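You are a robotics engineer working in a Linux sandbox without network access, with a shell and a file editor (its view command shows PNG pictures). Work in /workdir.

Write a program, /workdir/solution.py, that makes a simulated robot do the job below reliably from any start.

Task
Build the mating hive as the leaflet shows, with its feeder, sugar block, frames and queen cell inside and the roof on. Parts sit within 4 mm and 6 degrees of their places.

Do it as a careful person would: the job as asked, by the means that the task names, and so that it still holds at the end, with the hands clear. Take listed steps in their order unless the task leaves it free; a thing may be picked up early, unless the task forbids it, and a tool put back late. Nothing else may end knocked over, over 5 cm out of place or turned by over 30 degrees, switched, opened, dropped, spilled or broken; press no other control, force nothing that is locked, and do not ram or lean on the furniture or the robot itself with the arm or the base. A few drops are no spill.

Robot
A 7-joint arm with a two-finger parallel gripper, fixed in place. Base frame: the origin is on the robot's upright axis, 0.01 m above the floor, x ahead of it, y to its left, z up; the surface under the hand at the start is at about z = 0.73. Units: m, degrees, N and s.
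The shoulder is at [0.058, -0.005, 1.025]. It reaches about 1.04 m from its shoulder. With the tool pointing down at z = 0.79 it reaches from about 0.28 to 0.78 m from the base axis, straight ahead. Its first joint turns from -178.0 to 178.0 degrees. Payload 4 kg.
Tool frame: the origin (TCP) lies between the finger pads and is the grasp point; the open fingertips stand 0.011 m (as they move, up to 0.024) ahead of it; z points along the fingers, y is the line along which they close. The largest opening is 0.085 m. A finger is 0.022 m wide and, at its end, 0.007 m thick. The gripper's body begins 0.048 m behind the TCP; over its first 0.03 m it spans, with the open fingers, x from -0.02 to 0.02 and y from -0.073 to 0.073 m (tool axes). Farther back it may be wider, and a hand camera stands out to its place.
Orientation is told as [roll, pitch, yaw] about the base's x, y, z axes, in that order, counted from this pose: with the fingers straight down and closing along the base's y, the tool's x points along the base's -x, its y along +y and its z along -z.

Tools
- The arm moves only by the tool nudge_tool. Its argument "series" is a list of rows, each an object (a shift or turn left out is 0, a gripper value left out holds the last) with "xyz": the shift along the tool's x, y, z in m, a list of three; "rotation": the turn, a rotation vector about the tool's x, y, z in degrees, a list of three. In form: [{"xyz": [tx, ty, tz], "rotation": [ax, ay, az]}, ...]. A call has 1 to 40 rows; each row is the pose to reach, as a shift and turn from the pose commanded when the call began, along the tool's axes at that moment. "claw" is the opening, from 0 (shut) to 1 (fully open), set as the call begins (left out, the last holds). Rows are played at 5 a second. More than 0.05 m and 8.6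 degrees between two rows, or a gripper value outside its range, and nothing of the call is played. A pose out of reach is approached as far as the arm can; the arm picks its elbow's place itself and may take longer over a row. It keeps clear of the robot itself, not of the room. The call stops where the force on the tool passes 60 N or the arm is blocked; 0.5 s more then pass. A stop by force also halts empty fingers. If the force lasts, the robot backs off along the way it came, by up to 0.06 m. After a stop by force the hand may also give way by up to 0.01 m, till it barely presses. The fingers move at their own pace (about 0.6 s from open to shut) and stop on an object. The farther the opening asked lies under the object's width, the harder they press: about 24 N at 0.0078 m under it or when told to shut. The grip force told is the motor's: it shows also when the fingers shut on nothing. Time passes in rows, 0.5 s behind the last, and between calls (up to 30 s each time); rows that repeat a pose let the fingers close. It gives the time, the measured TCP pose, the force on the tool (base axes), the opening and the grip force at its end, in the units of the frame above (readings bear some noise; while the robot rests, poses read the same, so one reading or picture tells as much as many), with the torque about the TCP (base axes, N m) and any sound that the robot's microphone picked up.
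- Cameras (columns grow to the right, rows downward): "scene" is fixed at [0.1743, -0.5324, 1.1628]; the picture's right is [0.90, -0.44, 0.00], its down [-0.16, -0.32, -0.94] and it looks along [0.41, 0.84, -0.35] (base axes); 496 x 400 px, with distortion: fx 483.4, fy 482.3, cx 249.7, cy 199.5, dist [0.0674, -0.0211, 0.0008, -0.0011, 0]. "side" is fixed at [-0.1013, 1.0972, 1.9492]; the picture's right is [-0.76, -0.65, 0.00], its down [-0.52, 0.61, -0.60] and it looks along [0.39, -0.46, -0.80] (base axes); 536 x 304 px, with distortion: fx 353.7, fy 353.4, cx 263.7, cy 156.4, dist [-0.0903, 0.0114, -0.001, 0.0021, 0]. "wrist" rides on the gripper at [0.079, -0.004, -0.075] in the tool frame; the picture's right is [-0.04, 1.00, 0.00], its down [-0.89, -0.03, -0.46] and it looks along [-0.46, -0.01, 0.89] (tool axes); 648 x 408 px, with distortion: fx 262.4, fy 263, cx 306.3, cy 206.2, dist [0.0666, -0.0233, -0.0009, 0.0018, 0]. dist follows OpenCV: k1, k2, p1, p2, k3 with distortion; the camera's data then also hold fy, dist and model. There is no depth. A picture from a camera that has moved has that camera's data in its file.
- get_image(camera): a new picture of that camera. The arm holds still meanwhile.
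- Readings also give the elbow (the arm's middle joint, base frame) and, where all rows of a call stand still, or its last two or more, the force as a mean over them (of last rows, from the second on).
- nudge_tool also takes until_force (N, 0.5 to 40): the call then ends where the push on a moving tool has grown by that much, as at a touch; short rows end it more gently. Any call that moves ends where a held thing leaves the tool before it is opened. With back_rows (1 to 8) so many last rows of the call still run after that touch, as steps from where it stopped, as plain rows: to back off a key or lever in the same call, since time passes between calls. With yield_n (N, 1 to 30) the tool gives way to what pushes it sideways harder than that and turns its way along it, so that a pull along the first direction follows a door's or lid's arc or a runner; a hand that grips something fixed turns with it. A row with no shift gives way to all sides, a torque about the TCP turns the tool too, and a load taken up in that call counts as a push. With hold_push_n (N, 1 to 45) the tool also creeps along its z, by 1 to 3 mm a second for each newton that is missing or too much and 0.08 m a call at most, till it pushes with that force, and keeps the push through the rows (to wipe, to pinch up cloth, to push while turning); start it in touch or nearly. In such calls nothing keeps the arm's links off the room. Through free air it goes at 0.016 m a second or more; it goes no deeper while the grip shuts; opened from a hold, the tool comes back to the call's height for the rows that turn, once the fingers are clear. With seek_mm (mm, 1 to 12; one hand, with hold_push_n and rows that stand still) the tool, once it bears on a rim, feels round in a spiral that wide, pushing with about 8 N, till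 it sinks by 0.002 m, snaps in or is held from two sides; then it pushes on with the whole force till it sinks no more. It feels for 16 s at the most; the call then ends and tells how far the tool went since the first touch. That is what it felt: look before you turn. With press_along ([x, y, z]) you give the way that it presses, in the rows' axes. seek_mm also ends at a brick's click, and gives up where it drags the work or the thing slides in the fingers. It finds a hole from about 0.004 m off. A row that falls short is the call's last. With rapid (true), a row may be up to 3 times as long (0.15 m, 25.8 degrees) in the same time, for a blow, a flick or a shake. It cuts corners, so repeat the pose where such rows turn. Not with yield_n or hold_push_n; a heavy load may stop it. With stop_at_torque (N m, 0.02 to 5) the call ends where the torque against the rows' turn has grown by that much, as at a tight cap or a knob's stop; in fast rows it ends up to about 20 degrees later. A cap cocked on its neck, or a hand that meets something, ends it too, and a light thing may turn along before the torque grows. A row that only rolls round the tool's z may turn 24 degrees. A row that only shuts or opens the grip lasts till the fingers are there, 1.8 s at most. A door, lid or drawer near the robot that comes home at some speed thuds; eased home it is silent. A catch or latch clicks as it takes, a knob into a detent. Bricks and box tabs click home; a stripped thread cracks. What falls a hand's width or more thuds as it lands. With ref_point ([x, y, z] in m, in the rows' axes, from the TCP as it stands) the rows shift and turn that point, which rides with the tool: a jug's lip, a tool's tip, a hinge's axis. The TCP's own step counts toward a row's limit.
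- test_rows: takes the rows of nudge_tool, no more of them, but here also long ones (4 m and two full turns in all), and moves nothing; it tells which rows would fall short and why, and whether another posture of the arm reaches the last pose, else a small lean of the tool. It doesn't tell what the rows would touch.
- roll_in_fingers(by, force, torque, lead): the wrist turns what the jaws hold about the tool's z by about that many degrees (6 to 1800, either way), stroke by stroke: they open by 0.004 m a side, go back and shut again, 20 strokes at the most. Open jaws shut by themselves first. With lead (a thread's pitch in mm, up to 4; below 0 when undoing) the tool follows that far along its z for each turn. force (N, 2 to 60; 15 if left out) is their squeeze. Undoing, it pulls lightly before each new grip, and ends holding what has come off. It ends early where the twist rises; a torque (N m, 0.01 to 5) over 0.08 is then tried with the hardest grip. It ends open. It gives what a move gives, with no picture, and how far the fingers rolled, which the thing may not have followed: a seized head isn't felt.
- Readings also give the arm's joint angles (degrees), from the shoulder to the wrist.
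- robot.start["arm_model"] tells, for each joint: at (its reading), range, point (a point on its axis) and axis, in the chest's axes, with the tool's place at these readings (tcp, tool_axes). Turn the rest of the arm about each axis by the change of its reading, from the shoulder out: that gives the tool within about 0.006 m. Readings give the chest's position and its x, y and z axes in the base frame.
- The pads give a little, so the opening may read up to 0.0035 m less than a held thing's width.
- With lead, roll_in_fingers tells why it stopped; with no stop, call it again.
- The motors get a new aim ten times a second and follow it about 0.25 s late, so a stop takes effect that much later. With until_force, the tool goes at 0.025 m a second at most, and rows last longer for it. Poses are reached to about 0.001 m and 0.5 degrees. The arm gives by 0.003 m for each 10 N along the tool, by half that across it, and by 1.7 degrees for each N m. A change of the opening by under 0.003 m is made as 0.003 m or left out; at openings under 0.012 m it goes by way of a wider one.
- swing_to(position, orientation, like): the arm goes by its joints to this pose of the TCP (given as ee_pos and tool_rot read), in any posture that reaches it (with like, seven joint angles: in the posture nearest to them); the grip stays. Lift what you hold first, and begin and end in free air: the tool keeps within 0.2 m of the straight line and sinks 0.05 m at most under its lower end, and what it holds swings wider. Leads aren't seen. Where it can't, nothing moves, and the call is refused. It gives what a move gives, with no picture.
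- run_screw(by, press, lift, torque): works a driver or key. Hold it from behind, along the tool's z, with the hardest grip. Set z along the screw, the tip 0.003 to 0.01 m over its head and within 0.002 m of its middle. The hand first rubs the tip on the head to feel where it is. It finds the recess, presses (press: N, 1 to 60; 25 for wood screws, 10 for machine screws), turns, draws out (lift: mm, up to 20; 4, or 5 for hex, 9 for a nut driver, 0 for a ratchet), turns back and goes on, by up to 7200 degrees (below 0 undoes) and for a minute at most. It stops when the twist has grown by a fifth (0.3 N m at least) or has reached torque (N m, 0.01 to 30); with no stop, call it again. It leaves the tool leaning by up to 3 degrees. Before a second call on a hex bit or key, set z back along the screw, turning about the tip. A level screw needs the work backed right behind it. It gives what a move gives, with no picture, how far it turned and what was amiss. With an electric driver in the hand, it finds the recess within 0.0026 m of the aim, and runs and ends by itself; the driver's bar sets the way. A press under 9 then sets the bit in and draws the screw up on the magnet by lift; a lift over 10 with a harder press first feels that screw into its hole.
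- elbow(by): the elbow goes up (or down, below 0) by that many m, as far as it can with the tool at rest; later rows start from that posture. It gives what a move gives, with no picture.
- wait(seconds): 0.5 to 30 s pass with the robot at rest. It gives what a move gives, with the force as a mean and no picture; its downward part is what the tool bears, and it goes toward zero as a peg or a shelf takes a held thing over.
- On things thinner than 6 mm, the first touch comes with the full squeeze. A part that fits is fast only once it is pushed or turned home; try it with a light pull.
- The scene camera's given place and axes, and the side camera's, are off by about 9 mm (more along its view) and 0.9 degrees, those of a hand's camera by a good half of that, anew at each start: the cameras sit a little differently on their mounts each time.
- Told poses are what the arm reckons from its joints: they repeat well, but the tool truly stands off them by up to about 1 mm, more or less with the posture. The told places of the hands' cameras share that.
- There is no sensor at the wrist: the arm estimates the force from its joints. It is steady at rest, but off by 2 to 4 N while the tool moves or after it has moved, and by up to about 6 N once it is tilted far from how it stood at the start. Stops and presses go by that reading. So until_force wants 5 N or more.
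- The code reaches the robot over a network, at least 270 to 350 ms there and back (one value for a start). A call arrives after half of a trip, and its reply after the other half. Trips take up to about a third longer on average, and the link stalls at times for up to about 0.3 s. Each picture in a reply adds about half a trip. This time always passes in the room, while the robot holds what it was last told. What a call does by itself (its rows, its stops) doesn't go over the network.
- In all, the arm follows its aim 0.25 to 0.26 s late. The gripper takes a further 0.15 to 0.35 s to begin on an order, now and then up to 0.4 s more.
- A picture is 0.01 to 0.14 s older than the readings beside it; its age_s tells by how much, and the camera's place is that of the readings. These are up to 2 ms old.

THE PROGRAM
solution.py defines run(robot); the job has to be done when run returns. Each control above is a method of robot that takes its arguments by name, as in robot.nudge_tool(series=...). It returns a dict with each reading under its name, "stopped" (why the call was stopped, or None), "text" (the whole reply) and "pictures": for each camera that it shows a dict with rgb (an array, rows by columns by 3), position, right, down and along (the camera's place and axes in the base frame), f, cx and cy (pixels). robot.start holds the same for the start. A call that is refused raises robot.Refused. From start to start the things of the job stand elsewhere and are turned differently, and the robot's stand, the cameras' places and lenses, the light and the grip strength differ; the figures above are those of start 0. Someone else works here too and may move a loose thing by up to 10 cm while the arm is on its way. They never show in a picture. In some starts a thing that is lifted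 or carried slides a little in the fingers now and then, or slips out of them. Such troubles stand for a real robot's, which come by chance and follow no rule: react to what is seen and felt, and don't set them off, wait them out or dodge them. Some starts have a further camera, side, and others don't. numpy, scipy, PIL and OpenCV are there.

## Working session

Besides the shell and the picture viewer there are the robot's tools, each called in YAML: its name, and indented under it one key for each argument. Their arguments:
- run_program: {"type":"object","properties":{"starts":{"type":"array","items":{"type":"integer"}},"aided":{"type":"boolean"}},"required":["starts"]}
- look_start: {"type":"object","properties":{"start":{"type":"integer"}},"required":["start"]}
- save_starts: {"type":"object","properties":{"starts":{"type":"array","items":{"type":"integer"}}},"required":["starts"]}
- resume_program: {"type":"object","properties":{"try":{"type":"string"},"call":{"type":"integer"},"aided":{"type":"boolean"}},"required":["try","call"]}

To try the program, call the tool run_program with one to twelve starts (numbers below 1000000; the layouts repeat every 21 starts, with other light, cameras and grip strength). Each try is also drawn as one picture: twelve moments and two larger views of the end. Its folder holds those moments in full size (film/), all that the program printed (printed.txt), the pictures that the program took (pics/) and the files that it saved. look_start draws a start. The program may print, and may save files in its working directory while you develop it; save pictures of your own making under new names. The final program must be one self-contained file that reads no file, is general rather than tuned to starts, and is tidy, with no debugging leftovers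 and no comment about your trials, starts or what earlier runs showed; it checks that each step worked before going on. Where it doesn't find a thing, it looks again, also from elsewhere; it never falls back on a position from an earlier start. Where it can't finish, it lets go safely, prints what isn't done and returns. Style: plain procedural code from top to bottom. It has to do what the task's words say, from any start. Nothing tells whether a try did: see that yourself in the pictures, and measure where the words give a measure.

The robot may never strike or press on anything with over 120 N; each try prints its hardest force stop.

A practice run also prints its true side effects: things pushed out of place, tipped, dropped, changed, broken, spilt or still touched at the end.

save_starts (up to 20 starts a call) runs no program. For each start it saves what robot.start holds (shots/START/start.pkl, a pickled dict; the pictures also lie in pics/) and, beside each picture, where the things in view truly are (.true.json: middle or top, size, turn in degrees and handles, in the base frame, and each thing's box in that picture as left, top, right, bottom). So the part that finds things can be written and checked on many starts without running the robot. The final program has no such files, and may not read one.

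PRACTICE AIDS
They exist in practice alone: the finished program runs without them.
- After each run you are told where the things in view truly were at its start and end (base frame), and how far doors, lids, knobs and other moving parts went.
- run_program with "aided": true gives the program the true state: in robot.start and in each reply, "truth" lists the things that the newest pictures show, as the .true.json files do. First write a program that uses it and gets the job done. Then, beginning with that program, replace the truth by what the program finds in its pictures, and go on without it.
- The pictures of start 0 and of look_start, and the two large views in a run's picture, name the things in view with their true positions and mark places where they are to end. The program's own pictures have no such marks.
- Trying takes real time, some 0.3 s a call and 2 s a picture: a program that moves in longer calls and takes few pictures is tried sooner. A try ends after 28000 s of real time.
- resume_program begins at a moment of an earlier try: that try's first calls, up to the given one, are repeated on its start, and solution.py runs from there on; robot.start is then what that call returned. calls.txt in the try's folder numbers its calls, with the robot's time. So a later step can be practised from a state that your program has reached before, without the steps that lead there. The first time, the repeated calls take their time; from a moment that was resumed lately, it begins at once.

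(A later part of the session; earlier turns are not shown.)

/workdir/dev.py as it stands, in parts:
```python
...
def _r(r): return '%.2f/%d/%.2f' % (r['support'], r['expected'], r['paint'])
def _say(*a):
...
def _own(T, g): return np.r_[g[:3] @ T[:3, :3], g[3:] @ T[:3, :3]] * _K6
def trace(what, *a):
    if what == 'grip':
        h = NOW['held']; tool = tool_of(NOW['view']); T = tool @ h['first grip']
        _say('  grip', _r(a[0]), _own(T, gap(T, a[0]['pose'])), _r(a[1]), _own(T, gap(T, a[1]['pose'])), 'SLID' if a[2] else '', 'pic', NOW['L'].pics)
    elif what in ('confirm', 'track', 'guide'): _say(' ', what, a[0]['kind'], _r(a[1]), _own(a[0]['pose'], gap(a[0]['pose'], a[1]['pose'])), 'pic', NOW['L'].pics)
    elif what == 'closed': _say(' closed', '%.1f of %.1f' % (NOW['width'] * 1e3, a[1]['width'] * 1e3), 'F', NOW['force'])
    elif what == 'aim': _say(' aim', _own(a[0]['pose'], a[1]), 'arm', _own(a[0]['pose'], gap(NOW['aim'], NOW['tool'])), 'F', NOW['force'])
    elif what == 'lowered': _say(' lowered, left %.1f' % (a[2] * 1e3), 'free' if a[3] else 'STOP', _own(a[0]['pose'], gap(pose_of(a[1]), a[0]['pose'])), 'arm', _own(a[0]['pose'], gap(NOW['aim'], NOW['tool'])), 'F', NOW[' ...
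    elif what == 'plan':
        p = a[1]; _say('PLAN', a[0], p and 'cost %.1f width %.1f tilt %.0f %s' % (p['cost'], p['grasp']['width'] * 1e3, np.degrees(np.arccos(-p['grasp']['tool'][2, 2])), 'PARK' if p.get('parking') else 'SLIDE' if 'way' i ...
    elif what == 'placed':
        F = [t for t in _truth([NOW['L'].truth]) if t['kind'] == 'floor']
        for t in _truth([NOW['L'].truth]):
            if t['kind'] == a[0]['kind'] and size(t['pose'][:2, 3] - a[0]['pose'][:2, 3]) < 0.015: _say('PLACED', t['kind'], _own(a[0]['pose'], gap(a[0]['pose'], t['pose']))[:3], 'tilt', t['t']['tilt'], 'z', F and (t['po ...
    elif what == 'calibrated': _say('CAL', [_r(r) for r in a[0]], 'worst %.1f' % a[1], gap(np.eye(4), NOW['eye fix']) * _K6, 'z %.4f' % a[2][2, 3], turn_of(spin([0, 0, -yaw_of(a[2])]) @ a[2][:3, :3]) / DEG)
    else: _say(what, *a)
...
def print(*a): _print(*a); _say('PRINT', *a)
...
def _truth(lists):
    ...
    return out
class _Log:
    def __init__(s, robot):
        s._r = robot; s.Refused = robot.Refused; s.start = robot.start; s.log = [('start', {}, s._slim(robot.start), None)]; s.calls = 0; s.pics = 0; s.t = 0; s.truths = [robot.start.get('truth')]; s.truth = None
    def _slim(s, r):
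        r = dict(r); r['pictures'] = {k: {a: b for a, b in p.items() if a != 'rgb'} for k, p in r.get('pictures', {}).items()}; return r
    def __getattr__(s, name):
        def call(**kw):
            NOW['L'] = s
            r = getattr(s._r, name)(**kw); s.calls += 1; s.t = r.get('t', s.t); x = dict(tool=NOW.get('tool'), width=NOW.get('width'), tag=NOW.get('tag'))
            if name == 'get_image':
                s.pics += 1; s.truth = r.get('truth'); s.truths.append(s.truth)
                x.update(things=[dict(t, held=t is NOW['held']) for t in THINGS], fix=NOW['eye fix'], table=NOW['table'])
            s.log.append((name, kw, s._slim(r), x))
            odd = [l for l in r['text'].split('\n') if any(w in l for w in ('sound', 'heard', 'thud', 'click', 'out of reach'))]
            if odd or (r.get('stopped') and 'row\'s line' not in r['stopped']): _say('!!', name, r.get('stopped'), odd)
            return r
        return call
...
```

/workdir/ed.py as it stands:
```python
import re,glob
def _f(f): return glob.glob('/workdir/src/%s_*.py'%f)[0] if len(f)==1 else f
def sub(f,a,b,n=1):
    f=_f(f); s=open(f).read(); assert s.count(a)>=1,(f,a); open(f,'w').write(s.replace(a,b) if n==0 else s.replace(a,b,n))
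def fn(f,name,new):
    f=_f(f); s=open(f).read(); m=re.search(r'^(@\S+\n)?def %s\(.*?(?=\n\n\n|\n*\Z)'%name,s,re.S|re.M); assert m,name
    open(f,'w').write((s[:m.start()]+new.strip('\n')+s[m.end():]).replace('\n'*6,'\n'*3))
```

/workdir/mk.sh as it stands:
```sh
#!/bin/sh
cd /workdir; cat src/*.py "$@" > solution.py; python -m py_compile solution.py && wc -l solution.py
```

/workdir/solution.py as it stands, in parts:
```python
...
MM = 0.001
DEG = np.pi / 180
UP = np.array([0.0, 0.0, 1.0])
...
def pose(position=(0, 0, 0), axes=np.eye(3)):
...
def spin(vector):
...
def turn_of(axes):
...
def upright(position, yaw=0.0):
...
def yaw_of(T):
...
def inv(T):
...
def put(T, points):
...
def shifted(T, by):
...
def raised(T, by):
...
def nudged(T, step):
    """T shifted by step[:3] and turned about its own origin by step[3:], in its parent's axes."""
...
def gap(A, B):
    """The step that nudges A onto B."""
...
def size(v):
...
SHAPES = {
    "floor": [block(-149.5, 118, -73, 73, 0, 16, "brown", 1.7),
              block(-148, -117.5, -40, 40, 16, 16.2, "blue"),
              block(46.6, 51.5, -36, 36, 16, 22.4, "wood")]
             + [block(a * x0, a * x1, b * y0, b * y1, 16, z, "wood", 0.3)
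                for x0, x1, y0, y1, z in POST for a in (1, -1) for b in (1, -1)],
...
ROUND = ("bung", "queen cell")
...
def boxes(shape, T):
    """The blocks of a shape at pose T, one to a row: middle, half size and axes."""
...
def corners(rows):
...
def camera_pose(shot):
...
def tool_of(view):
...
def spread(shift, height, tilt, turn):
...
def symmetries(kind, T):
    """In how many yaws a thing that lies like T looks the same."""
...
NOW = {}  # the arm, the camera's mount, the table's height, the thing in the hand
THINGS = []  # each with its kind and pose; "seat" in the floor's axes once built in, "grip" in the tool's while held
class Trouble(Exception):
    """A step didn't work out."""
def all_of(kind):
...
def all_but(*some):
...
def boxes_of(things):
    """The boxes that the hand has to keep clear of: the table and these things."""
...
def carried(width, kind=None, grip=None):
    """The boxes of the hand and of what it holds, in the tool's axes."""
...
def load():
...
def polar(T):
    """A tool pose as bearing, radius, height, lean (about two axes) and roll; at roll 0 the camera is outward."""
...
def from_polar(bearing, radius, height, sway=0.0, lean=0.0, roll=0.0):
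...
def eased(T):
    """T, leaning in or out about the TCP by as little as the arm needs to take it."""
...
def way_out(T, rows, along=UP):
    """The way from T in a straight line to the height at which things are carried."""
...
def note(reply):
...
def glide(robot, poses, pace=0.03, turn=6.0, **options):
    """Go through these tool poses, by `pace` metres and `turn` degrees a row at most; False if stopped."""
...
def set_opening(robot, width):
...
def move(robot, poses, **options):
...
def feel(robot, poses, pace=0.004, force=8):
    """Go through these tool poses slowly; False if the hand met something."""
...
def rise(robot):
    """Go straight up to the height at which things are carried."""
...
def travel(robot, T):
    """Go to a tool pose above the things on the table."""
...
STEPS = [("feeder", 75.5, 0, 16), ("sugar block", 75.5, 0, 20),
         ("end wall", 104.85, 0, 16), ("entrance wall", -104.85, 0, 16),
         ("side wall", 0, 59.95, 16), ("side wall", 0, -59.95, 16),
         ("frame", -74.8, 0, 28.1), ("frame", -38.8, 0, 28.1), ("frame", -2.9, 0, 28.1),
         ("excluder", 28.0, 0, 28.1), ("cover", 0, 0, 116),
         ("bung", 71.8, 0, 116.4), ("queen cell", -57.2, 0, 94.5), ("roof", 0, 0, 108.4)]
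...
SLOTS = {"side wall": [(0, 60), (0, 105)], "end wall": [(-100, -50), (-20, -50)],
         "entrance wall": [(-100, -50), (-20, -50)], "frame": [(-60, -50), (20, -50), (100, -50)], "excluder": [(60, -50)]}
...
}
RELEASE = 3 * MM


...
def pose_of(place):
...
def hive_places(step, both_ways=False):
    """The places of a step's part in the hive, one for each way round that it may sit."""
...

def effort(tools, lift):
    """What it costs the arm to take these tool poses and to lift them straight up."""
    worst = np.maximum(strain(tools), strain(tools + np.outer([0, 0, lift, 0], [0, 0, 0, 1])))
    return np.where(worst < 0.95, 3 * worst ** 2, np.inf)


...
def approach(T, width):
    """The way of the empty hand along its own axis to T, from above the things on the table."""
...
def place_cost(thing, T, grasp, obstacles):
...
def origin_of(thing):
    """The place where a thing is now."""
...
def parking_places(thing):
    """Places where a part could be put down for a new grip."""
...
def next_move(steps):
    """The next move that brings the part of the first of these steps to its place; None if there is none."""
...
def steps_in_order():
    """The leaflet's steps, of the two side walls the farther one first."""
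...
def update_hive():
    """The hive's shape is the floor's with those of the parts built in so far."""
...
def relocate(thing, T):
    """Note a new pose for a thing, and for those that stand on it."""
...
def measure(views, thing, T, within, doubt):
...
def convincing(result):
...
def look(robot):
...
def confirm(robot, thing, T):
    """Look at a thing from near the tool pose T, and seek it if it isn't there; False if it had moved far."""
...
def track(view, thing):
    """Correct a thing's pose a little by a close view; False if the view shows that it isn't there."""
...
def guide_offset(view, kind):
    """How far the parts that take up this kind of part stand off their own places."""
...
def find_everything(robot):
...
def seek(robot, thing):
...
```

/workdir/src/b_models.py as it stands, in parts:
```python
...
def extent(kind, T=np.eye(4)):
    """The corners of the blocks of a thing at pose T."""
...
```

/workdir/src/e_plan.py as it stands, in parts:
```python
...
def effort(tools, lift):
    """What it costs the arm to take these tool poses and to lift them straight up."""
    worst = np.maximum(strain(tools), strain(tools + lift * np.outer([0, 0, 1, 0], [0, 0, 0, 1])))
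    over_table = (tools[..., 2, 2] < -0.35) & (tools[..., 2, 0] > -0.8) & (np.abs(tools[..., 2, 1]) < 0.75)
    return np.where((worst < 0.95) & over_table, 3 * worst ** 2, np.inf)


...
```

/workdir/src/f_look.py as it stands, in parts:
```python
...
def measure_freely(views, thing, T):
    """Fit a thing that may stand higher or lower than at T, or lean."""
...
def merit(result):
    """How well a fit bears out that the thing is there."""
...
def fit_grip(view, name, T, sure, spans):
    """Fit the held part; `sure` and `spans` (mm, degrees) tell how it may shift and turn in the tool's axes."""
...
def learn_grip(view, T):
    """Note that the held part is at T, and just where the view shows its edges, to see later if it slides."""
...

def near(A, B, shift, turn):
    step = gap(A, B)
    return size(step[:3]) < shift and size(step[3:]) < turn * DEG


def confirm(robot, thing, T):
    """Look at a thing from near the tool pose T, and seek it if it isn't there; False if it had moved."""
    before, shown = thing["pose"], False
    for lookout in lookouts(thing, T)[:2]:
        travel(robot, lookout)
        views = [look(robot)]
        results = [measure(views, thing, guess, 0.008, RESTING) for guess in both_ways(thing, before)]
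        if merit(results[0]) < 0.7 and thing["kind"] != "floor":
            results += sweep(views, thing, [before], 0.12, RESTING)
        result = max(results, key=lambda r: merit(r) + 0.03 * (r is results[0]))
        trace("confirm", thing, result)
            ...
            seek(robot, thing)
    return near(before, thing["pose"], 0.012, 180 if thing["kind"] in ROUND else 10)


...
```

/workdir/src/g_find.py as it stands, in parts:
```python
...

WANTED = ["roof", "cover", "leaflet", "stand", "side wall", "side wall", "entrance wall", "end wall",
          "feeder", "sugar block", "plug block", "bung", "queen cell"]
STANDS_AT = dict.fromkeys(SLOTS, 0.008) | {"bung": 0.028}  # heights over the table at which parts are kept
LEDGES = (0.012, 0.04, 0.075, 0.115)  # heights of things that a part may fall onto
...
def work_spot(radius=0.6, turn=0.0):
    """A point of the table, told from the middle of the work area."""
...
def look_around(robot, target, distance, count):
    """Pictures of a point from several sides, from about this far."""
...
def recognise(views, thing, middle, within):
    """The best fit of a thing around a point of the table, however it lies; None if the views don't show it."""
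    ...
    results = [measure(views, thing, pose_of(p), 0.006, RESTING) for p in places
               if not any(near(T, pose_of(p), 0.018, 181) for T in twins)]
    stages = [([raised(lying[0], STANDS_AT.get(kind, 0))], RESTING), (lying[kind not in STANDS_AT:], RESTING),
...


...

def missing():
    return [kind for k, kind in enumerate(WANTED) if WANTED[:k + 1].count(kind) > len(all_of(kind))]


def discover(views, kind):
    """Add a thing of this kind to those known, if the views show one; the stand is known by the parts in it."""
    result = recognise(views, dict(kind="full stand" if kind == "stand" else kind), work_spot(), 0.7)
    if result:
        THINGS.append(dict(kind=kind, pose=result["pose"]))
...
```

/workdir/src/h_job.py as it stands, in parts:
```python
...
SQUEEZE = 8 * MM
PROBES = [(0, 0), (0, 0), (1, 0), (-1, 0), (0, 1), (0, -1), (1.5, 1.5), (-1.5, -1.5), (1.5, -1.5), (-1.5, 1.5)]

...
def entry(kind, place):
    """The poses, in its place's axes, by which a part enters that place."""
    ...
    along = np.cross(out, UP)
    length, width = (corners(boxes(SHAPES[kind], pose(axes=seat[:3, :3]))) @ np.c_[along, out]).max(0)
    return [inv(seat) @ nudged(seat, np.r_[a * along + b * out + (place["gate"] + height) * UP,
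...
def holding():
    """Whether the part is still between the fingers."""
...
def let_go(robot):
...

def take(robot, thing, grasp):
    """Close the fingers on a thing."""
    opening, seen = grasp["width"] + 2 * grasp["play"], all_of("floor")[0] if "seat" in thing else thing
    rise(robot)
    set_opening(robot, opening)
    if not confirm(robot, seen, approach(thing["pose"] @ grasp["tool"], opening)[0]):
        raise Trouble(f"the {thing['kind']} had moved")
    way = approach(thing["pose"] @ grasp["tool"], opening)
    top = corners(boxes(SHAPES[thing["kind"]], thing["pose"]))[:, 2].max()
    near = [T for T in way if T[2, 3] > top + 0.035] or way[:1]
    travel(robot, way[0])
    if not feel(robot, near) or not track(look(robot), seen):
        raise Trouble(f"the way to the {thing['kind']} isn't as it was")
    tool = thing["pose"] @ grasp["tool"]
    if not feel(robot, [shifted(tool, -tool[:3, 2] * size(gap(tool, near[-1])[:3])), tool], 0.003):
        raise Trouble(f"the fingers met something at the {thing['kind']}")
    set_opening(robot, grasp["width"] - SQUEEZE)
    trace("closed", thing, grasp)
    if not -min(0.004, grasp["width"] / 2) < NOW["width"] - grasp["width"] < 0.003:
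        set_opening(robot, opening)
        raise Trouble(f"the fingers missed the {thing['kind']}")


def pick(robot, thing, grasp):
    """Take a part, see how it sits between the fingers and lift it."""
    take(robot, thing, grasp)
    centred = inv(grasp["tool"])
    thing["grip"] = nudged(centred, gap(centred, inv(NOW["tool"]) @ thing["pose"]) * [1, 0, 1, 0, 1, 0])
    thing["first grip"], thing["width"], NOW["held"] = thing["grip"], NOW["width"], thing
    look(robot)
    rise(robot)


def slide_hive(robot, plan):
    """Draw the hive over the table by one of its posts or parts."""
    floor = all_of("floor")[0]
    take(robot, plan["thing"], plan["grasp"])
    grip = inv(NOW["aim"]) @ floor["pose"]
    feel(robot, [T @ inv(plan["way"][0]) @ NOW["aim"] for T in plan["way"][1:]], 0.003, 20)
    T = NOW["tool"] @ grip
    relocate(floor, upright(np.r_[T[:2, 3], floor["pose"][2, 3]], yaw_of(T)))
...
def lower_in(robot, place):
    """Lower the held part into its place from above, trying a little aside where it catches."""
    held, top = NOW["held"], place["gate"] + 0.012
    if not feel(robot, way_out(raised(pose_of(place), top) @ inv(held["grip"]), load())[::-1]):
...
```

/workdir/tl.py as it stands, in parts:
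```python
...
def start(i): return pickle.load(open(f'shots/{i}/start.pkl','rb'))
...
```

```bash
cd /workdir && python - <<'E'
from ed import *
sub('g','''{"bung": 0.028}''','''{"bung": 0.028, "leaflet": 0.0027}''')
sub('g','''STANDS_AT = dict.fromkeys(SLOTS, 0.008) | {"bung": 0.028, "leaflet": 0.0027}  # heights over the table at which parts are kept''','''STANDS_AT = dict.fromkeys(SLOTS, 0.008) | {"bung": 0.028, "leaflet": 0.0027}  # heights of the holders''')
sub('g','''    result = recognise(views, dict(kind="full stand" if kind == "stand" else kind), work_spot(), 0.7)
''','''    bearing, radius = polar(all_of("floor")[0]["pose"])[:2]
    behind_hive = from_polar(bearing, radius + 0.27, NOW["table"])[:3, 3], 0.3
    area = behind_hive if kind == "leaflet" else (work_spot(), 0.7)
    result = recognise(views, dict(kind="full stand" if kind == "stand" else kind), *area)
''')
sub('g','''def missing():''','''def review(robot, T):
    """Check by the last picture that the loose things around T haven't been moved."""
    for thing in all_but(NOW["held"], *all_of("leaflet")):
        before = thing["pose"]
        if "seat" not in thing and "lost" not in thing and near(before, T, 0.3):
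            result = measure([NOW["view"]], thing, before, 0.005, RESTING)
            if result["expected"] > 25 and result["support"] < 0.35:
                trace("neighbour", thing, result)
                seek(robot, thing)
                if not near(before, thing["pose"], 0.012):
                    return False
    return True


def missing():''')
sub('g','0.018, 181)','0.018)')
sub('f','def near(A, B, shift, turn):','def near(A, B, shift, turn=360):')
sub('f','180 if thing["kind"] in ROUND else 10','360 if symmetries(thing["kind"], thing["pose"]) > 2 else 10')
s=open('src/h_job.py').read()
head=s[:s.index('def take(')]
head=head.replace('''PROBES = [(0, 0), (0, 0), (1, 0), (-1, 0), (0, 1), (0, -1), (1.5, 1.5), (-1.5, -1.5), (1.5, -1.5), (-1.5, 1.5)]''','''PROBES = np.array([(0, 0, 0), (0, 0, 0), (1, 0, 0), (-1, 0, 0), (0, 1, 0), (0, -1, 0)]) * 1.2 * MM
SETTLES = {"end wall": 12, "entrance wall": 12, "side wall": 12, "sugar block": 12,  # mm from which a part that is
           "frame": 6, "excluder": 6, "bung": 4.7, "queen cell": 6, "roof": 7}  # let go can only end in its place''')
head=head.replace('''(corners(boxes(SHAPES[kind], pose(axes=seat[:3, :3]))) @ np.c_[along, out])''','''(extent(kind, pose(axes=seat[:3, :3])) @ np.c_[along, out])''')
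open('src/h_job.py','w').write(head+'''def take(robot, thing, grasp):
    """Close the fingers on a thing."""
    opening, seen = grasp["width"] + 2 * grasp["play"], all_of("floor")[0] if "seat" in thing else thing
    rise(robot)
    set_opening(robot, opening)
    if not (confirm(robot, seen, approach(thing["pose"] @ grasp["tool"], opening)[0]) and review(robot, thing["pose"])):
        raise Trouble("something had been moved")
    way = approach(thing["pose"] @ grasp["tool"], opening)
    above = [T for T in way if T[2, 3] > extent(thing["kind"], thing["pose"])[:, 2].max() + 0.035] or way[:1]
    travel(robot, way[0])
    if not (feel(robot, above) and track(look(robot), seen)):
        raise Trouble(f"the way to the {thing['kind']} isn't as it was")
    tool = thing["pose"] @ grasp["tool"]
    if not feel(robot, [shifted(tool, -tool[:3, 2] * size(gap(tool, above[-1])[:3])), tool], 0.003):
        seen["lost"] = True
        raise Trouble(f"the fingers met something at the {thing['kind']}")
    set_opening(robot, grasp["width"] - SQUEEZE)
    trace("closed", thing, grasp)
    if not -min(0.004, grasp["width"] / 2) < NOW["width"] - grasp["width"] < 0.003:
        set_opening(robot, opening)
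        seen["lost"] = True
        raise Trouble(f"the fingers missed the {thing['kind']}")


def pick(robot, thing, grasp):
    """Take a part, see how it sits between the fingers and lift it."""
    take(robot, thing, grasp)
    centred, view = inv(grasp["tool"]), look(robot)
    grip = nudged(centred, gap(centred, inv(NOW["tool"]) @ thing["pose"]) * [1, 0, 1, 0, 1, 0])
    result = fit_grip(view, thing["kind"], NOW["tool"] @ grip, [0.5, 0.5, 0.3, 0.2, 0.1, 0.25], [1, 0, 0])
    trace("gripped", thing, result)
    if result["expected"] > 20 and result["support"] < 0.25:
        let_go(robot)
        thing["lost"] = True
        raise Trouble(f"the {thing['kind']} doesn't sit right between the fingers")
    thing["origin"], thing["width"], NOW["held"] = origin_of(thing), NOW["width"], thing
    learn_grip(view, result["pose"])
    rise(robot)


def slide_hive(robot, plan):
    """Draw the hive over the table by one of its posts or parts."""
    floor = all_of("floor")[0]
    take(robot, plan["thing"], plan["grasp"])
    grip = inv(NOW["aim"]) @ floor["pose"]
    feel(robot, [T @ inv(plan["way"][0]) @ NOW["aim"] for T in plan["way"][1:]], 0.003, 20)
    T = NOW["tool"] @ grip
    relocate(floor, upright(np.r_[T[:2, 3], floor["pose"][2, 3]], yaw_of(T)))
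    let_go(robot)


def inspect(robot, place):
    """Look at the held part and at what it is to go into; False if that isn't there."""
    if not holding():
        raise Trouble(f"the {NOW['held']['kind']} slipped out")
    view = look(robot)
    return not place["base"] or track(view, place["base"])


def standing_out(thing, T):
    """How far a thing's highest corner stands above where it would be at the pose T."""
    return (extent(thing["kind"], thing["pose"]) - extent(thing["kind"], T))[:, 2].max()


def over(place):
    """The way of the hand that brings the held part down to just over its place."""
    return way_out(raised(pose_of(place), place["gate"] + HOVER) @ inv(NOW["held"]["grip"]), load())[::-1]


def line_up(robot, place):
    """Bring the held part just over its place; gives the pose to aim at, or None if it doesn't get there."""
    travel(robot, over(place)[0])
    if not feel(robot, over(place)):
        return None
    for _ in range(4):
        if not inspect(robot, place):
            return None
        target = pose_of(place)
        if place["base"] and place["base"]["kind"] == "floor":
            target = shifted(target, guide_offset(NOW["view"], NOW["held"]["kind"]))
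        tool = raised(target, place["gate"] + HOVER) @ inv(NOW["held"]["grip"])
        trace("aim", NOW["held"], gap(NOW["aim"], tool))
        if near(NOW["aim"], tool, 0.0025, 1):
            break
        feel(robot, [tool])
    return shifted(target, -0.6 * gap(NOW["aim"], NOW["tool"])[:3] * [1, 1, 0])


def lower_in(robot, place, probe):
    """Lower the held part into its place, aiming aside by `probe`; if it catches, lift it out and give False."""
    held, target = NOW["held"], line_up(robot, place)
    if target is None:
        return False
    target = target @ pose(probe)
    for way, pace in (([target @ T for T in entry(held["kind"], place)], 0.0015), ([raised(target, -0.002)], 0.003)):
        free = feel(robot, [T @ inv(held["grip"]) for T in way], pace if place["gate"] > 0.03 else 0.0015, 7)
        there = inspect(robot, place)
        trace("lowered", held, place, standing_out(held, pose_of(place)), free)
        if not there or standing_out(held, way[-1]) > 0.004:
            break
    left = standing_out(held, pose_of(place))
    if there and left < (SETTLES.get(held["kind"], 3.5) if place["base"] else 8) * MM:
        return True
    move(robot, [raised(NOW["aim"], max(place["gate"] - left, 0) + HOVER)], pace=0.004)
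    return False


def best_place(places):
    """Of these places, one where the held part is easily put with the grip it has."""
    held, found = NOW["held"], []
    grasp, obstacles = dict(tool=inv(held["grip"]), width=held["width"]), boxes_of(all_but(held))
    costs = [effort(pose_of(p) @ grasp["tool"], p["gate"], 1.1) + p.get("crowding", 0) for p in places]
    for k in np.argsort(costs):
        if costs[k] == np.inf or len(found) == 12:
            break
        if (cost := costs[k] + place_cost(held, pose_of(places[k]), grasp, obstacles)) < np.inf:
            found.append((cost, k))
    if not found:
        raise Trouble(f"the {held['kind']} can't be placed with this grip")
    return places[min(found)[1]]


def put_down(robot, places):
    """Bring the held part to the best of these places and let go of it there."""
    held = NOW["held"]
    for probe in PROBES:
        rise(robot)
        place = best_place(places)
        if (not place["base"] or confirm(robot, place["base"], over(place)[0])) and lower_in(robot, place, probe):
            let_go(robot)
            held["pose"] = pose_of(place)
            return
    raise Trouble(f"the {held['kind']} doesn't go in")


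def free_hand(robot):
    """Put back what the hand still holds, or note that it has slipped out; then lift the hand."""
    held = NOW["held"]
    if holding():
        put_down(robot, [held.pop("origin")] if "origin" in held else parking_places(held))
    elif held:
        held["lost"], NOW["held"] = True, None
        set_opening(robot, held["width"] + 2 * RELEASE)
    rise(robot)


def press_home(robot, kind, T):
    """Press with the shut fingers on the top of a part until it is at the pose T."""
    top = put(T, UP * extent(kind)[:, 2].max())
    tool = eased(from_polar(*polar(pose(top + 0.04 * UP))[:3]))
    tips = put(tool, corners(carried(0)[:2]))
    touch = shifted(tool, top - tips[tips[:, 2] < tips[:, 2].min() + MM].mean(0))
    set_opening(robot, 0)
    travel(robot, way_out(raised(touch, 0.015), load())[-1])
    for force in (30, 40):
        feel(robot, [raised(touch, 0.008)])
        feel(robot, [raised(touch, -0.028)], 0.001, force)
        trace("pressed", gap(touch, NOW["tool"])[:3] * 1e3, NOW["force"], NOW["stopped"][:30])
        left = gap(touch, NOW["tool"])[2]
        move(robot, [raised(touch, 0.015)], pace=0.004)
        if left < 1.5 * MM:
            break


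# ---------------------------------------------------------------- the job

def examine(robot, part, place):
    """Measure from two sides how a part sits in the hive; True if it is in this place."""
    floor, middle = place["base"], extent(part["kind"]).mean(0)
    views = look_around(robot, put(part["pose"], middle), 0.24, 2)
    hive = measure(views, floor, floor["pose"], 0.004, RESTING)
    trace("examine", floor, hive)
    if convincing(hive):
        relocate(floor, hive["pose"])
    seated = measure(views, part, pose_of(place), 0.003, spread(0.003, 0.0007, 0.3, 2))
    askew = measure_freely(views, part, pose_of(place))
    trace("examine", dict(part, pose=pose_of(place)), seated, askew)
    result = askew if merit(askew) > merit(seated) + 0.12 else seated
    if convincing(result):
        part["pose"] = result["pose"]
    else:
        seek(robot, part)
    off = gap(pose(middle), inv(pose_of(place)) @ part["pose"] @ pose(middle))
    return size(off[:3]) < 4 * MM and size(off[3:5] if part["kind"] in ROUND else off[3:]) < 6 * DEG


def built_in(robot, step):
    """Whether a part sits in this step's place; it then counts as a part of the hive."""
    for part in all_of(step[0]):
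        place = min(hive_places(step), key=lambda p: size(gap(part["pose"], pose_of(p))))
        if "seat" not in part and near(part["pose"], pose_of(place), 0.006, 20):
            if step[0] == "bung":
                press_home(robot, "bung", pose_of(place))
            if examine(robot, part, place):
                part["seat"], part["pose"] = place["seat"], pose_of(place)
                update_hive()
                trace("placed", part)
                return True
    return False


def do_step(robot, steps):
    """Build in the part of the first of these steps."""
    step, stuck = steps[0], False
    for _ in range(16):
        try:
            free_hand(robot)
            for thing in all_of("floor") + all_of(step[0]):
                if "lost" in thing:
                    seek(robot, thing)
            if built_in(robot, step):
                return
            plan = next_move(steps)
            trace("plan", step, plan)
            if plan is None and stuck:
                break
            if stuck := plan is None:
                for thing in all_of(step[0]):
                    thing.update({} if "seat" in thing else dict(lost=True))
            elif "way" in plan:
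                slide_hive(robot, plan)
            else:
                pick(robot, plan["thing"], plan["grasp"])
                put_down(robot, [plan["place"]] if plan["parking"] else hive_places(step))
        except (Trouble, robot.Refused) as trouble:
            print(f"{step[0]}: {trouble}; trying again")
    raise Trouble(f"found no way to build in the {step[0]}")


def leave(robot):
    """End with the hand empty and clear of everything."""
    try:
        free_hand(robot)
    except (Trouble, robot.Refused):
        if holding():
            feel(robot, [raised(NOW["aim"], NOW["table"] - NOW["aim"][2, 3])])
            let_go(robot)
        glide(robot, way_out(NOW["aim"], load()), 0.012, 3.0)


def run(robot):
    THINGS.clear()
    NOW.update({"held": None, "eye fix": np.eye(4), "table": NOMINAL_TABLE})
    note(robot.start)
    NOW.update(aim=NOW["tool"], mount=inv(NOW["tool"]) @ camera_pose(robot.start["pictures"]["wrist"]))
    steps = list(STEPS)
    try:
        find_everything(robot)
        steps = steps_in_order()
        while steps:
            do_step(robot, steps)
            del steps[0]
        print("The hive is built.")
    except (Trouble, robot.Refused) as trouble:
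        print(f"Stopped: {trouble}. Not built in:", ", ".join(step[0] for step in steps))
    leave(robot)
''')
sub('e','RELEASE = 3 * MM','RELEASE = 3 * MM\nHOVER = 13 * MM')
sub('e','def effort(tools, lift):','def effort(tools, lift, limit=0.95):')
sub('e','(worst < 0.95) & over_table','(worst < limit) & over_table')
sub('e','place["gate"] + 0.012','place["gate"] + HOVER')
sub('g','WANTED = [','NOMINAL_TABLE = 0.73\nWANTED = [')
s=open('dev.py').read()
a=s.index("    if what == 'grip':"); b=s.index("    elif what == 'closed'")
s=s[:a]+'''    if what == 'grip':
        h = NOW['held']; tool = tool_of(NOW['view']); T = a[0][0]['pose']
        _say('  grip', '%d' % a[0][0]['expected'], *['%.2f' % r['sharp'] for r in a[0]], 'SLID %d %s' % (a[1], _own(tool, gap(T, a[0][a[1]]['pose']))) if a[1] else '', 'pic', NOW['L'].pics)
    elif what in ('confirm', 'track', 'guide', 'neighbour', 'gripped', 'examine'): _say(' ', what, a[0]['kind'], *[x for r in a[1:] for x in (_r(r), _own(a[0]['pose'], gap(a[0]['pose'], r['pose'])))], 'pic', NOW['L'].pics)
    elif what == 'guesses': _say(' guesses', a[0]['kind'], *['%.2f%s' % (merit(r), 'L' * ('leaning' in r)) for r in sorted(a[1], key=merit)[::-1][:5]])
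    elif what == 'floor': _say(' floor', _r(a[0]))
    elif what == 'known':
        TT = _truth(NOW['L'].truths); _say('KNOWN', len(THINGS), missing(), *['%s %s' % (t['kind'], e) for t in THINGS if (e := _err(t, TT)) is not None and (size(e[:3]) > 4 or abs(e[3]) > 2)])
    elif what == 'sought':
        t = dict(kind=a[0]['kind'], pose=a[1]['pose']); c = extent(t['kind'], t['pose']); c = (c.max(0) + c.min(0)) / 2
        _say('SOUGHT', t['kind'], _r(a[1]), gap(a[0]['pose'], t['pose']) * _K6, 'tilt %.0f' % np.degrees(np.arccos(np.clip(t['pose'][2, 2], -1, 1))), 'L' * ('leaning' in a[1]), 'true', [((np.array(q['t']['centre']) - c) * 1e3, q['t']['tilt']) for q in _truth(NOW['L'].truths[-3:]) if q['kind'] == t['kind']], 'pic', NOW['L'].pics)
'''+s[b:]
s=s.replace("_say('CAL', [_r(r) for r in a[0]], 'worst %.1f' % a[1], gap(np.eye(4), NOW['eye fix']) * _K6, 'z %.4f' % a[2][2, 3], turn_of(spin([0, 0, -yaw_of(a[2])]) @ a[2][:3, :3]) / DEG)","_say('CAL', *['%d' % (100 * merit(r)) for r in a[0]], 'discord %.1f' % a[1], gap(np.eye(4), NOW['eye fix']) * _K6, 'z %.4f' % a[2][2, 3])")
s=s.replace("class _Log:",'''def _err(t, TT):
    c = [q for q in TT if q['kind'] == t['kind']]
    if not c: return None
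    q = min(c, key=lambda q: size(q['pose'][:3, 3] - t['pose'][:3, 3])); g = gap(q['pose'], t['pose']) * _K6
    s = 360 / symmetries(t['kind'], np.eye(4)); a = 0 if t['kind'] in ROUND else (np.degrees(yaw_of(t['pose'] @ inv(q['pose']))) + s / 2) % s - s / 2
    return np.r_[g[:3], a]
class _Log:''')
open('dev.py','w').write(s)
E
./mk.sh dev.py; python -m pyflakes solution.py | head; cat fake.py | head -60
```

```text
1815 solution.py
import tl, numpy as np
from scipy.spatial.transform import Rotation as Rot
class Fake:
    class Refused(Exception): pass
    def __init__(s,i,G):
        s.start=tl.start(i); s.G=G; s.i=i; s.T=G['pose'](s.start['ee_pos'],Rot.from_euler('xyz',s.start['tool_rot'],degrees=True).as_matrix()@G['FINGERS_DOWN']); s.rows=0; s.worst=0; s.low=9
    def nudge_tool(s,series,**kw):
        G=s.G; P=[s.T]+[s.T@G['pose'](r['xyz'],Rot.from_rotvec(r['rotation'],degrees=True).as_matrix()) for r in series]; assert len(series)<=40
        for A,B in zip(P,P[1:]):
            g=G['gap'](A,B); assert np.linalg.norm(g[:3])<=0.05 and np.degrees(np.linalg.norm(g[3:]))<=8.6,g
        s.T=P[-1]; s.rows+=len(series); s.worst=max(s.worst,G['strain'](np.array(P[3:]+P[-1:])).max()); s.low=min(s.low,min(p[2,3] for p in P))
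        return dict(ee_pos=s.T[:3,3],tool_rot=Rot.from_matrix(s.T[:3,:3]@G['FINGERS_DOWN']).as_euler('xyz',degrees=True),gripper_width=0.085,wrist_force=[0,0,0],stopped=None)
    def get_image(s,camera): return dict(truth=tl.truth(s.i))
python3.13: No module named pyflakes
```

```bash
cd /workdir && grep -A30 "PLAN ('queen" runs/010_start0/trace.txt | grep "lowered\|PLACED\|closed\|!!" | cut -c1-170; grep -h "!!" runs/012_*/trace.txt | cut -c13-150 | sort | uniq -c | sort -rn | head -8
```

```text
 309  672.4 !! elbow None ['out of reach, approached as far as the arm can: row 1']
 315  685.3  closed 20.7 of 21.0 F [1.2 1.3 0.6]
 325  704.3  lowered to 15.5 free [ 1.4 -1.2 15.7  0.0 -0.1 -0.2] arm [ 0.4  0.0 -1.0 -0.0 -0.2 -0.2] F [1.9 1.8 2.5]
 327  707.8  lowered to -1.5 STOP [ 1.8 -2.2  4.7 -0.5  0.1 -0.2] arm [ 0.8 -0.6 -0.0 -0.5 -0.0 -0.1] F [2.6 1.3 1.8]
 332  715.2  lowered to -1.5 STOP [ 1.1  5.1  5.1 10.7  0.3 -0.2] arm [ 0.6 -0.5  0.1 -0.4  0.2 -0.2] F [0.0 1.0 1.1]
     21 !! elbow None ['out of reach, approached as far as the arm can: row 1']
      1 !! nudge_tool stopped in row 7: the held thing left the tool; the commanded pose is now the measured one []
      1 !! nudge_tool stopped in row 3: it sank and bears again, or is held from two sides; the commanded pose is now the measured one []
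      1 !! nudge_tool stopped in row 11: the held thing left the tool; the commanded pose is now the measured one []
```

run_program:
  starts: [42,43,45,46]
  aided: true

```text
start 42: the program ran to its end; ended at 997 s after 428 calls; force stops 0; side effects: none; picture: runs/013_start42/film.png
truly, at the start (base frame, m): hive floor middle [0.53, 0.476, 0.791], turned -89.0 degrees; notched hive wall middle [0.728, 0.09, 0.788], turned 114.0 degrees; notched hive wall middle [0.769, 0.108, 0.788], turned 114.0 degrees; entrance wall middle [0.619, 0.063, 0.788], turned 114.0 degrees; end wall middle [0.586, 0.136, 0.788], turned 114.0 degrees; comb frame middle [0.603, 0.099, 0.782], turned 114.0 degrees; comb frame middle [0.636, 0.026, 0.782], turned 114.0 degrees; comb frame middle [0.668, -0.047, 0.782], turned 114.0 degrees; queen excluder middle [0.652, -0.01, 0.782], turned 114.0 degrees; hive feeder middle [0.347, 0.539, 0.759], turned -75.0 degrees; sugar block middle [0.662, 0.258, 0.766], turned 103.0 degrees; inner cover middle [0.399, -0.005, 0.741], turned -77.0 degrees; queen cell middle [0.325, 0.349, 0.751], turned -125.0 degrees; feed hole bung middle [0.359, 0.241, 0.768], turned 13.0 degrees; hive roof middle [0.425, 0.788, 0.763], turned -142.0 degrees; plug block middle [0.364, 0.259, 0.747], turned -105.0 degrees
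truly, at the end (base frame, m): hive floor middle [0.53, 0.476, 0.791], turned -89.0 degrees; notched hive wall middle [0.59, 0.461, 0.796], turned -89.0 degrees; notched hive wall middle [0.469, 0.459, 0.796], turned -89.0 degrees; entrance wall middle [0.528, 0.564, 0.796], turned 91.0 degrees; end wall middle [0.532, 0.355, 0.796], turned 91.0 degrees; comb frame middle [0.53, 0.536, 0.802], turned 91.0 degrees; comb frame middle [0.53, 0.5, 0.802], turned 91.0 degrees; comb frame middle [0.531, 0.463, 0.802], turned 91.0 degrees; queen excluder middle [0.531, 0.433, 0.802], turned 91.0 degrees; hive feeder middle [0.532, 0.385, 0.775], turned 91.0 degrees; sugar block middle [0.533, 0.386, 0.786], turned 91.0 degrees; inner cover middle [0.53, 0.461, 0.857], turned -89.0 degrees; queen cell middle [0.529, 0.518, 0.845], turned -34.0 degrees; feed hole bung middle [0.531, 0.389, 0.856], turned 44.0 degrees; hive roof middle [0.53, 0.46, 0.871], turned -89.0 degrees; plug block middle [0.364, 0.259, 0.747], turned -105.0 degrees
sugar block: the way to the sugar block isn't as it was; trying again
sugar block: something had been moved; trying again
queen cell: the queen cell can't be placed with this grip; trying again
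The hive is built.
real 946 cpu 131 pictures 145 sim 996

start 43: the program ran to its end; ended at 953 s after 415 calls; force stops 0; side effects: none; picture: runs/013_start43/film.png
truly, at the start (base frame, m): hive floor middle [0.661, -0.024, 0.793], turned 46.0 degrees; notched hive wall middle [0.737, 0.261, 0.79], turned 70.0 degrees; notched hive wall middle [0.779, 0.246, 0.79], turned 70.0 degrees; entrance wall middle [0.64, 0.318, 0.79], turned 70.0 degrees; end wall middle [0.668, 0.393, 0.79], turned 70.0 degrees; comb frame middle [0.654, 0.356, 0.784], turned 70.0 degrees; comb frame middle [0.626, 0.281, 0.784], turned 70.0 degrees; comb frame middle [0.599, 0.206, 0.784], turned 70.0 degrees; queen excluder middle [0.613, 0.243, 0.784], turned 70.0 degrees; hive feeder middle [0.432, -0.117, 0.761], turned -146.0 degrees; sugar block middle [0.498, 0.152, 0.768], turned 157.0 degrees; inner cover middle [0.465, -0.305, 0.743], turned -79.0 degrees; queen cell middle [0.389, 0.097, 0.753], turned -112.0 degrees; feed hole bung middle [0.428, 0.013, 0.77], turned -57.0 degrees; hive roof middle [0.686, -0.321, 0.764], turned -178.0 degrees; plug block middle [0.429, 0.031, 0.749], turned -93.0 degrees
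truly, at the end (base frame, m): hive floor middle [0.661, -0.024, 0.793], turned 46.0 degrees; notched hive wall middle [0.715, -0.054, 0.798], turned 46.0 degrees; notched hive wall middle [0.629, 0.029, 0.798], turned 46.0 degrees; entrance wall middle [0.599, -0.088, 0.798], turned 46.0 degrees; end wall middle [0.745, 0.063, 0.798], turned 46.0 degrees; comb frame middle [0.67, -0.015, 0.804], turned 46.0 degrees; comb frame middle [0.645, -0.041, 0.804], turned 46.0 degrees; comb frame middle [0.62, -0.067, 0.804], turned 46.0 degrees; queen excluder middle [0.691, 0.009, 0.804], turned -134.0 degrees; hive feeder middle [0.725, 0.042, 0.777], turned -134.0 degrees; sugar block middle [0.725, 0.042, 0.788], turned 46.0 degrees; inner cover middle [0.671, -0.013, 0.859], turned 46.0 degrees; queen cell middle [0.632, -0.054, 0.847], turned 115.0 degrees; feed hole bung middle [0.722, 0.04, 0.858], turned 49.0 degrees; hive roof middle [0.672, -0.013, 0.872], turned -134.0 degrees; hive parts stand middle [0.68, 0.282, 0.747], turned -110.0 degrees
cover: the way to the cover isn't as it was; trying again
cover: something had been moved; trying again
The hive is built.
real 894 cpu 136 pictures 139 sim 952

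start 45: the program ran to its end; ended at 953 s after 402 calls; force stops 0; side effects: none; picture: runs/013_start45/film.png
truly, at the start (base frame, m): hive floor middle [0.639, 0.014, 0.794], turned -60.0 degrees; notched hive wall middle [0.63, 0.367, 0.791], turned 103.0 degrees; notched hive wall middle [0.673, 0.377, 0.791], turned 103.0 degrees; entrance wall middle [0.5, 0.439, 0.791], turned 103.0 degrees; end wall middle [0.518, 0.362, 0.791], turned 103.0 degrees; comb frame middle [0.509, 0.4, 0.785], turned 103.0 degrees; comb frame middle [0.527, 0.323, 0.785], turned 103.0 degrees; comb frame middle [0.545, 0.245, 0.785], turned 103.0 degrees; queen excluder middle [0.536, 0.284, 0.785], turned -79.0 degrees; hive feeder middle [0.443, -0.123, 0.762], turned -177.0 degrees; sugar block middle [0.448, 0.095, 0.769], turned 127.0 degrees; inner cover middle [0.518, -0.338, 0.744], turned 93.0 degrees; queen cell middle [0.436, -0.039, 0.754], turned -87.0 degrees; feed hole bung middle [0.516, -0.082, 0.771], turned -136.0 degrees; hive roof middle [0.706, -0.298, 0.765], turned -79.0 degrees; hive parts stand middle [0.571, 0.353, 0.748], turned -77.0 degrees
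truly, at the end (base frame, m): hive floor middle [0.639, 0.014, 0.794], turned -60.0 degrees; notched hive wall middle [0.699, 0.031, 0.799], turned -60.0 degrees; notched hive wall middle [0.595, -0.03, 0.799], turned -60.0 degrees; entrance wall middle [0.594, 0.092, 0.799], turned 120.0 degrees; end wall middle [0.7, -0.091, 0.799], turned 120.0 degrees; comb frame middle [0.609, 0.065, 0.805], turned 120.0 degrees; comb frame middle [0.645, 0.003, 0.805], turned 120.0 degrees; comb frame middle [0.627, 0.034, 0.805], turned 120.0 degrees; queen excluder middle [0.66, -0.025, 0.805], turned -60.0 degrees; hive feeder middle [0.686, -0.064, 0.778], turned -60.0 degrees; sugar block middle [0.685, -0.064, 0.789], turned 120.0 degrees; inner cover middle [0.646, -0.001, 0.86], turned -60.0 degrees; queen cell middle [0.617, 0.048, 0.848], turned -14.0 degrees; feed hole bung middle [0.683, -0.063, 0.859], turned 44.0 degrees; hive roof middle [0.645, 0.001, 0.873], turned 120.0 degrees; plug block middle [0.508, -0.066, 0.75], turned -65.0 degrees
The hive is built.
real 887 cpu 126 pictures 136 sim 953

start 46: the program ran to its end; ended at 1542 s after 673 calls; force stops 0; side effects: none; picture: runs/013_start46/film.png
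truly, at the start (base frame, m): hive floor middle [0.623, 0.014, 0.807], turned -82.0 degrees; notched hive wall middle [0.536, 0.375, 0.804], turned 151.0 degrees; notched hive wall middle [0.539, 0.429, 0.804], turned 144.0 degrees; entrance wall middle [0.458, 0.32, 0.804], turned 147.0 degrees; end wall middle [0.392, 0.364, 0.804], turned 147.0 degrees; comb frame middle [0.425, 0.342, 0.798], turned 147.0 degrees; comb frame middle [0.492, 0.298, 0.798], turned 147.0 degrees; comb frame middle [0.559, 0.254, 0.798], turned 147.0 degrees; queen excluder middle [0.525, 0.276, 0.798], turned 147.0 degrees; hive feeder middle [0.512, -0.075, 0.775], turned 4.0 degrees; sugar block middle [0.727, 0.078, 0.782], turned -161.0 degrees; inner cover middle [0.518, -0.255, 0.757], turned 109.0 degrees; queen cell middle [0.449, -0.011, 0.767], turned -16.0 degrees; feed hole bung middle [0.438, 0.068, 0.784], turned 13.0 degrees; hive roof middle [0.763, -0.28, 0.779], turned 119.0 degrees; plug block middle [0.42, 0.068, 0.763], turned -2.0 degrees
truly, at the end (base frame, m): hive floor middle [0.623, 0.014, 0.807], turned -82.0 degrees; notched hive wall middle [0.566, -0.01, 0.812], turned -82.0 degrees; notched hive wall middle [0.684, 0.007, 0.812], turned -82.0 degrees; entrance wall middle [0.61, 0.102, 0.812], turned 98.0 degrees; end wall middle [0.641, -0.106, 0.812], turned 98.0 degrees; comb frame middle [0.614, 0.073, 0.818], turned 98.0 degrees; comb frame middle [0.624, 0.001, 0.818], turned 98.0 degrees; comb frame middle [0.619, 0.037, 0.818], turned 98.0 degrees; queen excluder middle [0.629, -0.029, 0.818], turned 98.0 degrees; hive feeder middle [0.636, -0.076, 0.791], turned 99.0 degrees; sugar block middle [0.636, -0.076, 0.802], turned 99.0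 degrees; inner cover middle [0.624, -0.002, 0.873], turned -82.0 degrees; queen cell middle [0.617, 0.054, 0.861], turned -8.0 degrees; feed hole bung middle [0.635, -0.073, 0.872], turned 170.0 degrees; hive roof middle [0.613, -0.006, 0.893], turned -82.0 degrees; hive parts stand middle [0.503, 0.351, 0.761], turned -33.0 degrees
feeder: the way to the feeder isn't as it was; trying again
feeder: something had been moved; trying again
roof: the fingers met something at the roof; trying again
roof: the roof isn't to be seen; trying again
roof: the roof isn't to be seen; trying again
roof: the roof isn't to be seen; trying again
roof: the roof isn't to be seen; trying again
roof: the roof isn't to be seen; trying again
roof: the roof isn't to be seen; trying again
roof: the roof isn't to be seen; trying again
roof: the roof isn't to be seen; trying again
roof: the roof isn't to be seen; trying again
roof: the roof isn't to be seen; trying again
roof: the roof isn't to be seen; trying again
roof: the roof isn't to be seen; trying again
roof: the roof isn't to be seen; trying again
roof: the roof isn't to be seen; trying again
Stopped: found no way to build in the roof. Not built in: roof
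real 1234 cpu 161 pictures 254 sim 1541
```

```bash
cd /workdir && cp solution.py /tmp/sol_013.py; grep -h "CAL\|KNOWN\|SOUGHT\|neighbour\|pressed" runs/013_*/trace.txt | cut -c12-190 | tr -s ' '; for n in 46 45; do echo; awk "/PLAN \('roof/{f=1} f" runs/013_start$n/trace.txt | head -32 | cut -c12-170 | tr -s ' '; done
```

```text
 CAL 44 75 81 82 66 80 86 88 78 82 discord 0.7 [-2.6 2.4 -3.7 -0.3 -0.0 -0.1] z 0.7310
 KNOWN 18 []
 pressed [ 0.7 0.2 -0.2] [-1.3 0.9 4.3] stopped in row 32: the force o
 CAL 0 57 78 82 82 83 83 86 74 83 discord 0.5 [ 6.0 0.6 8.9 -0.5 0.0 0.5] z 0.7326
 KNOWN 18 []
 pressed [ 0.6 -0.3 0.1] [-2.7 -0.1 3.6] stopped in row 32: the force o
 CAL 67 78 83 78 71 86 76 80 88 83 discord 0.4 [-4.1 -2.9 3.3 0.2 -0.3 0.1] z 0.7333
 KNOWN 18 []
 pressed [ 0.9 0.2 -0.3] [-1.4 0.3 3.1] stopped in row 31: the force o
 CAL 87 70 80 83 0 83 69 76 83 80 discord 0.5 [-3.6 4.0 -0.5 0.3 -0.3 -0.1] z 0.7468
 KNOWN 18 []
 pressed [ 1.0 0.1 -0.6] [ 0.3 -0.8 1.4] stopped in row 31: the force o

 PLAN ('roof', 0, 0, 108.4) cost 2.1 width 20.2 tilt 20 q [ 33.4 56.6 41.3 35.2 -9.9 105.5 -53.0]
 !! elbow None ['out of reach, approached as far as the arm can: row 1']
 confirm roof 0.90/172/0.99 [-0.4 -0.1 0.5 -0.0 -0.0 -0.1] pic 131
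 track roof 0.97/214/1.00 [-0.3 0.0 -0.4 -0.0 0.0 -0.0] pic 132
 closed 19.8 of 20.2 F [ 0.8 -0.3 -2.1]
 gripped roof 0.93/168/0.96 [ 0.1 0.5 -0.2 0.1 -0.0 0.0] pic 133
 grip 187 0.76 0.76 0.73 pic 134
 confirm floor 0.82/238/0.77 [ 0.1 -0.3 -0.1 -0.2 0.0 0.1] pic 134
 !! elbow None ['out of reach, approached as far as the arm can: row 1']
 grip 187 0.60 0.74 0.79 SLID 1 [ 0.6 -0.1 3.6 -0.0 0.3 0.1] pic 135
 track floor 0.00/0/1.00 [ 0.0 0.0 0.0 0.0 -0.0 0.0] pic 135
 aim [ 1.0 -0.1 4.2 -0.6 -0.1 0.1] arm [ 0.3 0.2 0.1 -0.2 0.2 0.2] F [ 1.9 0.4 -3.3]
 grip 187 0.74 0.74 0.74 pic 136
 track floor 0.00/0/1.00 [ 0.0 0.0 0.0 0.0 -0.0 0.0] pic 136
 aim [-0.0 0.2 0.0 -0.1 -0.0 0.0] arm [ 0.5 0.4 0.1 0.1 0.1 -0.1] F [ 2.6 0.0 -3.6]
 grip 187 0.74 0.74 0.81 pic 137
 track floor 0.00/0/1.00 [ 0.0 0.0 0.0 0.0 -0.0 0.0] pic 137
 lowered, left 8.3 free [ 0.5 0.1 7.6 0.2 -0.2 -0.3] arm [ 0.5 -0.1 -0.2 0.0 -0.1 -0.3] F [ 3.3 -0.2 -4.5]
 grip 187 0.71 0.71 0.82 pic 138
 track floor 0.00/0/1.00 [ 0.0 0.0 0.0 0.0 -0.0 0.0] pic 138
 lowered, left 0.5 free [ 0.7 0.8 -0.3 0.4 -0.1 -0.2] arm [ 0.8 0.5 1.7 0.3 -0.1 -0.2] F [ 2.5 1.1 -0.7]
 !! elbow None ['out of reach, approached as far as the arm can: row 1']
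 examine floor 0.23/66/0.18 [-0.5 -3.2 -0.0 0.0 -0.0 0.2] pic 140
 examine roof 0.24/334/0.71 [-2.3 3.8 0.4 0.2 0.3 0.6] 0.87/340/1.00 [ 0.9 -5.3 7.0 6.2 -0.2 -0.3] pic 140
 PLAN ('roof', 0, 0, 108.4) cost 0.0 width 20.2 tilt 0 q [ 39.1 47.6 52.4 54.0 -12.0 91.2 -50.6]
 !! elbow None ['out of reach, approached as far as the arm can: row 1']
 confirm roof 0.90/125/0.92 [-0.7 -0.1 -1.0 0.0 -0.1 -0.0] pic 141
 track roof 0.89/147/0.87 [ 2.0 -3.8 0.4 0.1 0.0 0.1] pic 142
 !! nudge_tool stopped in row 4: the held thing left the tool; the commanded pose is now the measured one []
 PRINT roof: the fingers met something at the roof; trying again
 !! elbow None ['out of reach, approached as far as the arm can: row 1']
 guesses roof 0.20

 PLAN ('roof', 0, 0, 108.4) cost 1.1 width 20.2 tilt 10 q [-39.0 23.9 -15.0 110.1 -43.3 43.5 113.9]
 !! elbow None ['out of reach, approached as far as the arm can: row 1']
 confirm roof 0.99/225/0.98 [ 0.2 0.1 0.4 0.1 0.0 -0.1] pic 128
 track roof 0.99/241/1.00 [-0.2 -0.1 -0.4 -0.0 -0.0 -0.0] pic 129
 closed 19.9 of 20.2 F [ 0.3 -0.1 0.5]
 gripped roof 0.98/200/1.00 [ 0.1 -0.1 -0.1 -0.0 0.0 0.1] pic 130
 !! elbow None ['out of reach, approached as far as the arm can: row 1']
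 grip 198 0.86 0.86 0.86 pic 131
 confirm floor 0.71/243/0.93 [ 0.2 0.5 -0.0 -0.4 0.0 -0.1] pic 131
 grip 198 0.84 0.84 0.84 pic 132
 track floor 0.00/0/1.00 [ 0.0 0.0 0.0 0.0 -0.0 -0.0] pic 132
 aim [-0.1 0.1 -0.1 -0.1 -0.1 0.1] arm [ 0.3 -0.2 -0.6 -0.1 -0.2 -0.1] F [-0.5 0.5 -2.6]
 grip 198 0.85 0.85 0.85 pic 133
 track floor 0.00/0/1.00 [ 0.0 0.0 0.0 0.0 -0.0 -0.0] pic 133
 lowered, left 7.0 free [ 0.3 -0.3 6.6 0.0 -0.1 0.1] arm [ 0.3 -0.4 -1.1 0.0 -0.1 0.1] F [-2.3 0.2 -3.6]
 grip 198 0.86 0.86 0.86 pic 134
 track floor 0.00/0/1.00 [ 0.0 0.0 0.0 0.0 -0.0 -0.0] pic 134
 lowered, left 0.7 STOP [ 0.5 -0.2 0.5 0.1 -0.0 0.1] arm [ 0.7 -0.5 -0.0 0.1 -0.0 0.1] F [-1.5 -1.0 -1.6]
 !! elbow None ['out of reach, approached as far as the arm can: row 1']
 !! elbow None ['out of reach, approached as far as the arm can: row 1']
 examine floor 0.79/106/0.84 [ 0.3 -0.9 0.4 0.0 -0.0 -0.2] pic 136
 examine roof 0.96/464/1.00 [-1.5 -2.1 -0.0 0.1 -0.0 0.2] 0.96/464/1.00 [-1.4 -2.1 -0.0 0.1 -0.0 0.2] pic 136
 PLACED roof [-1.7 -1.7 -0.9] tilt 0 z 0.108
 PRINT The hive is built.
```

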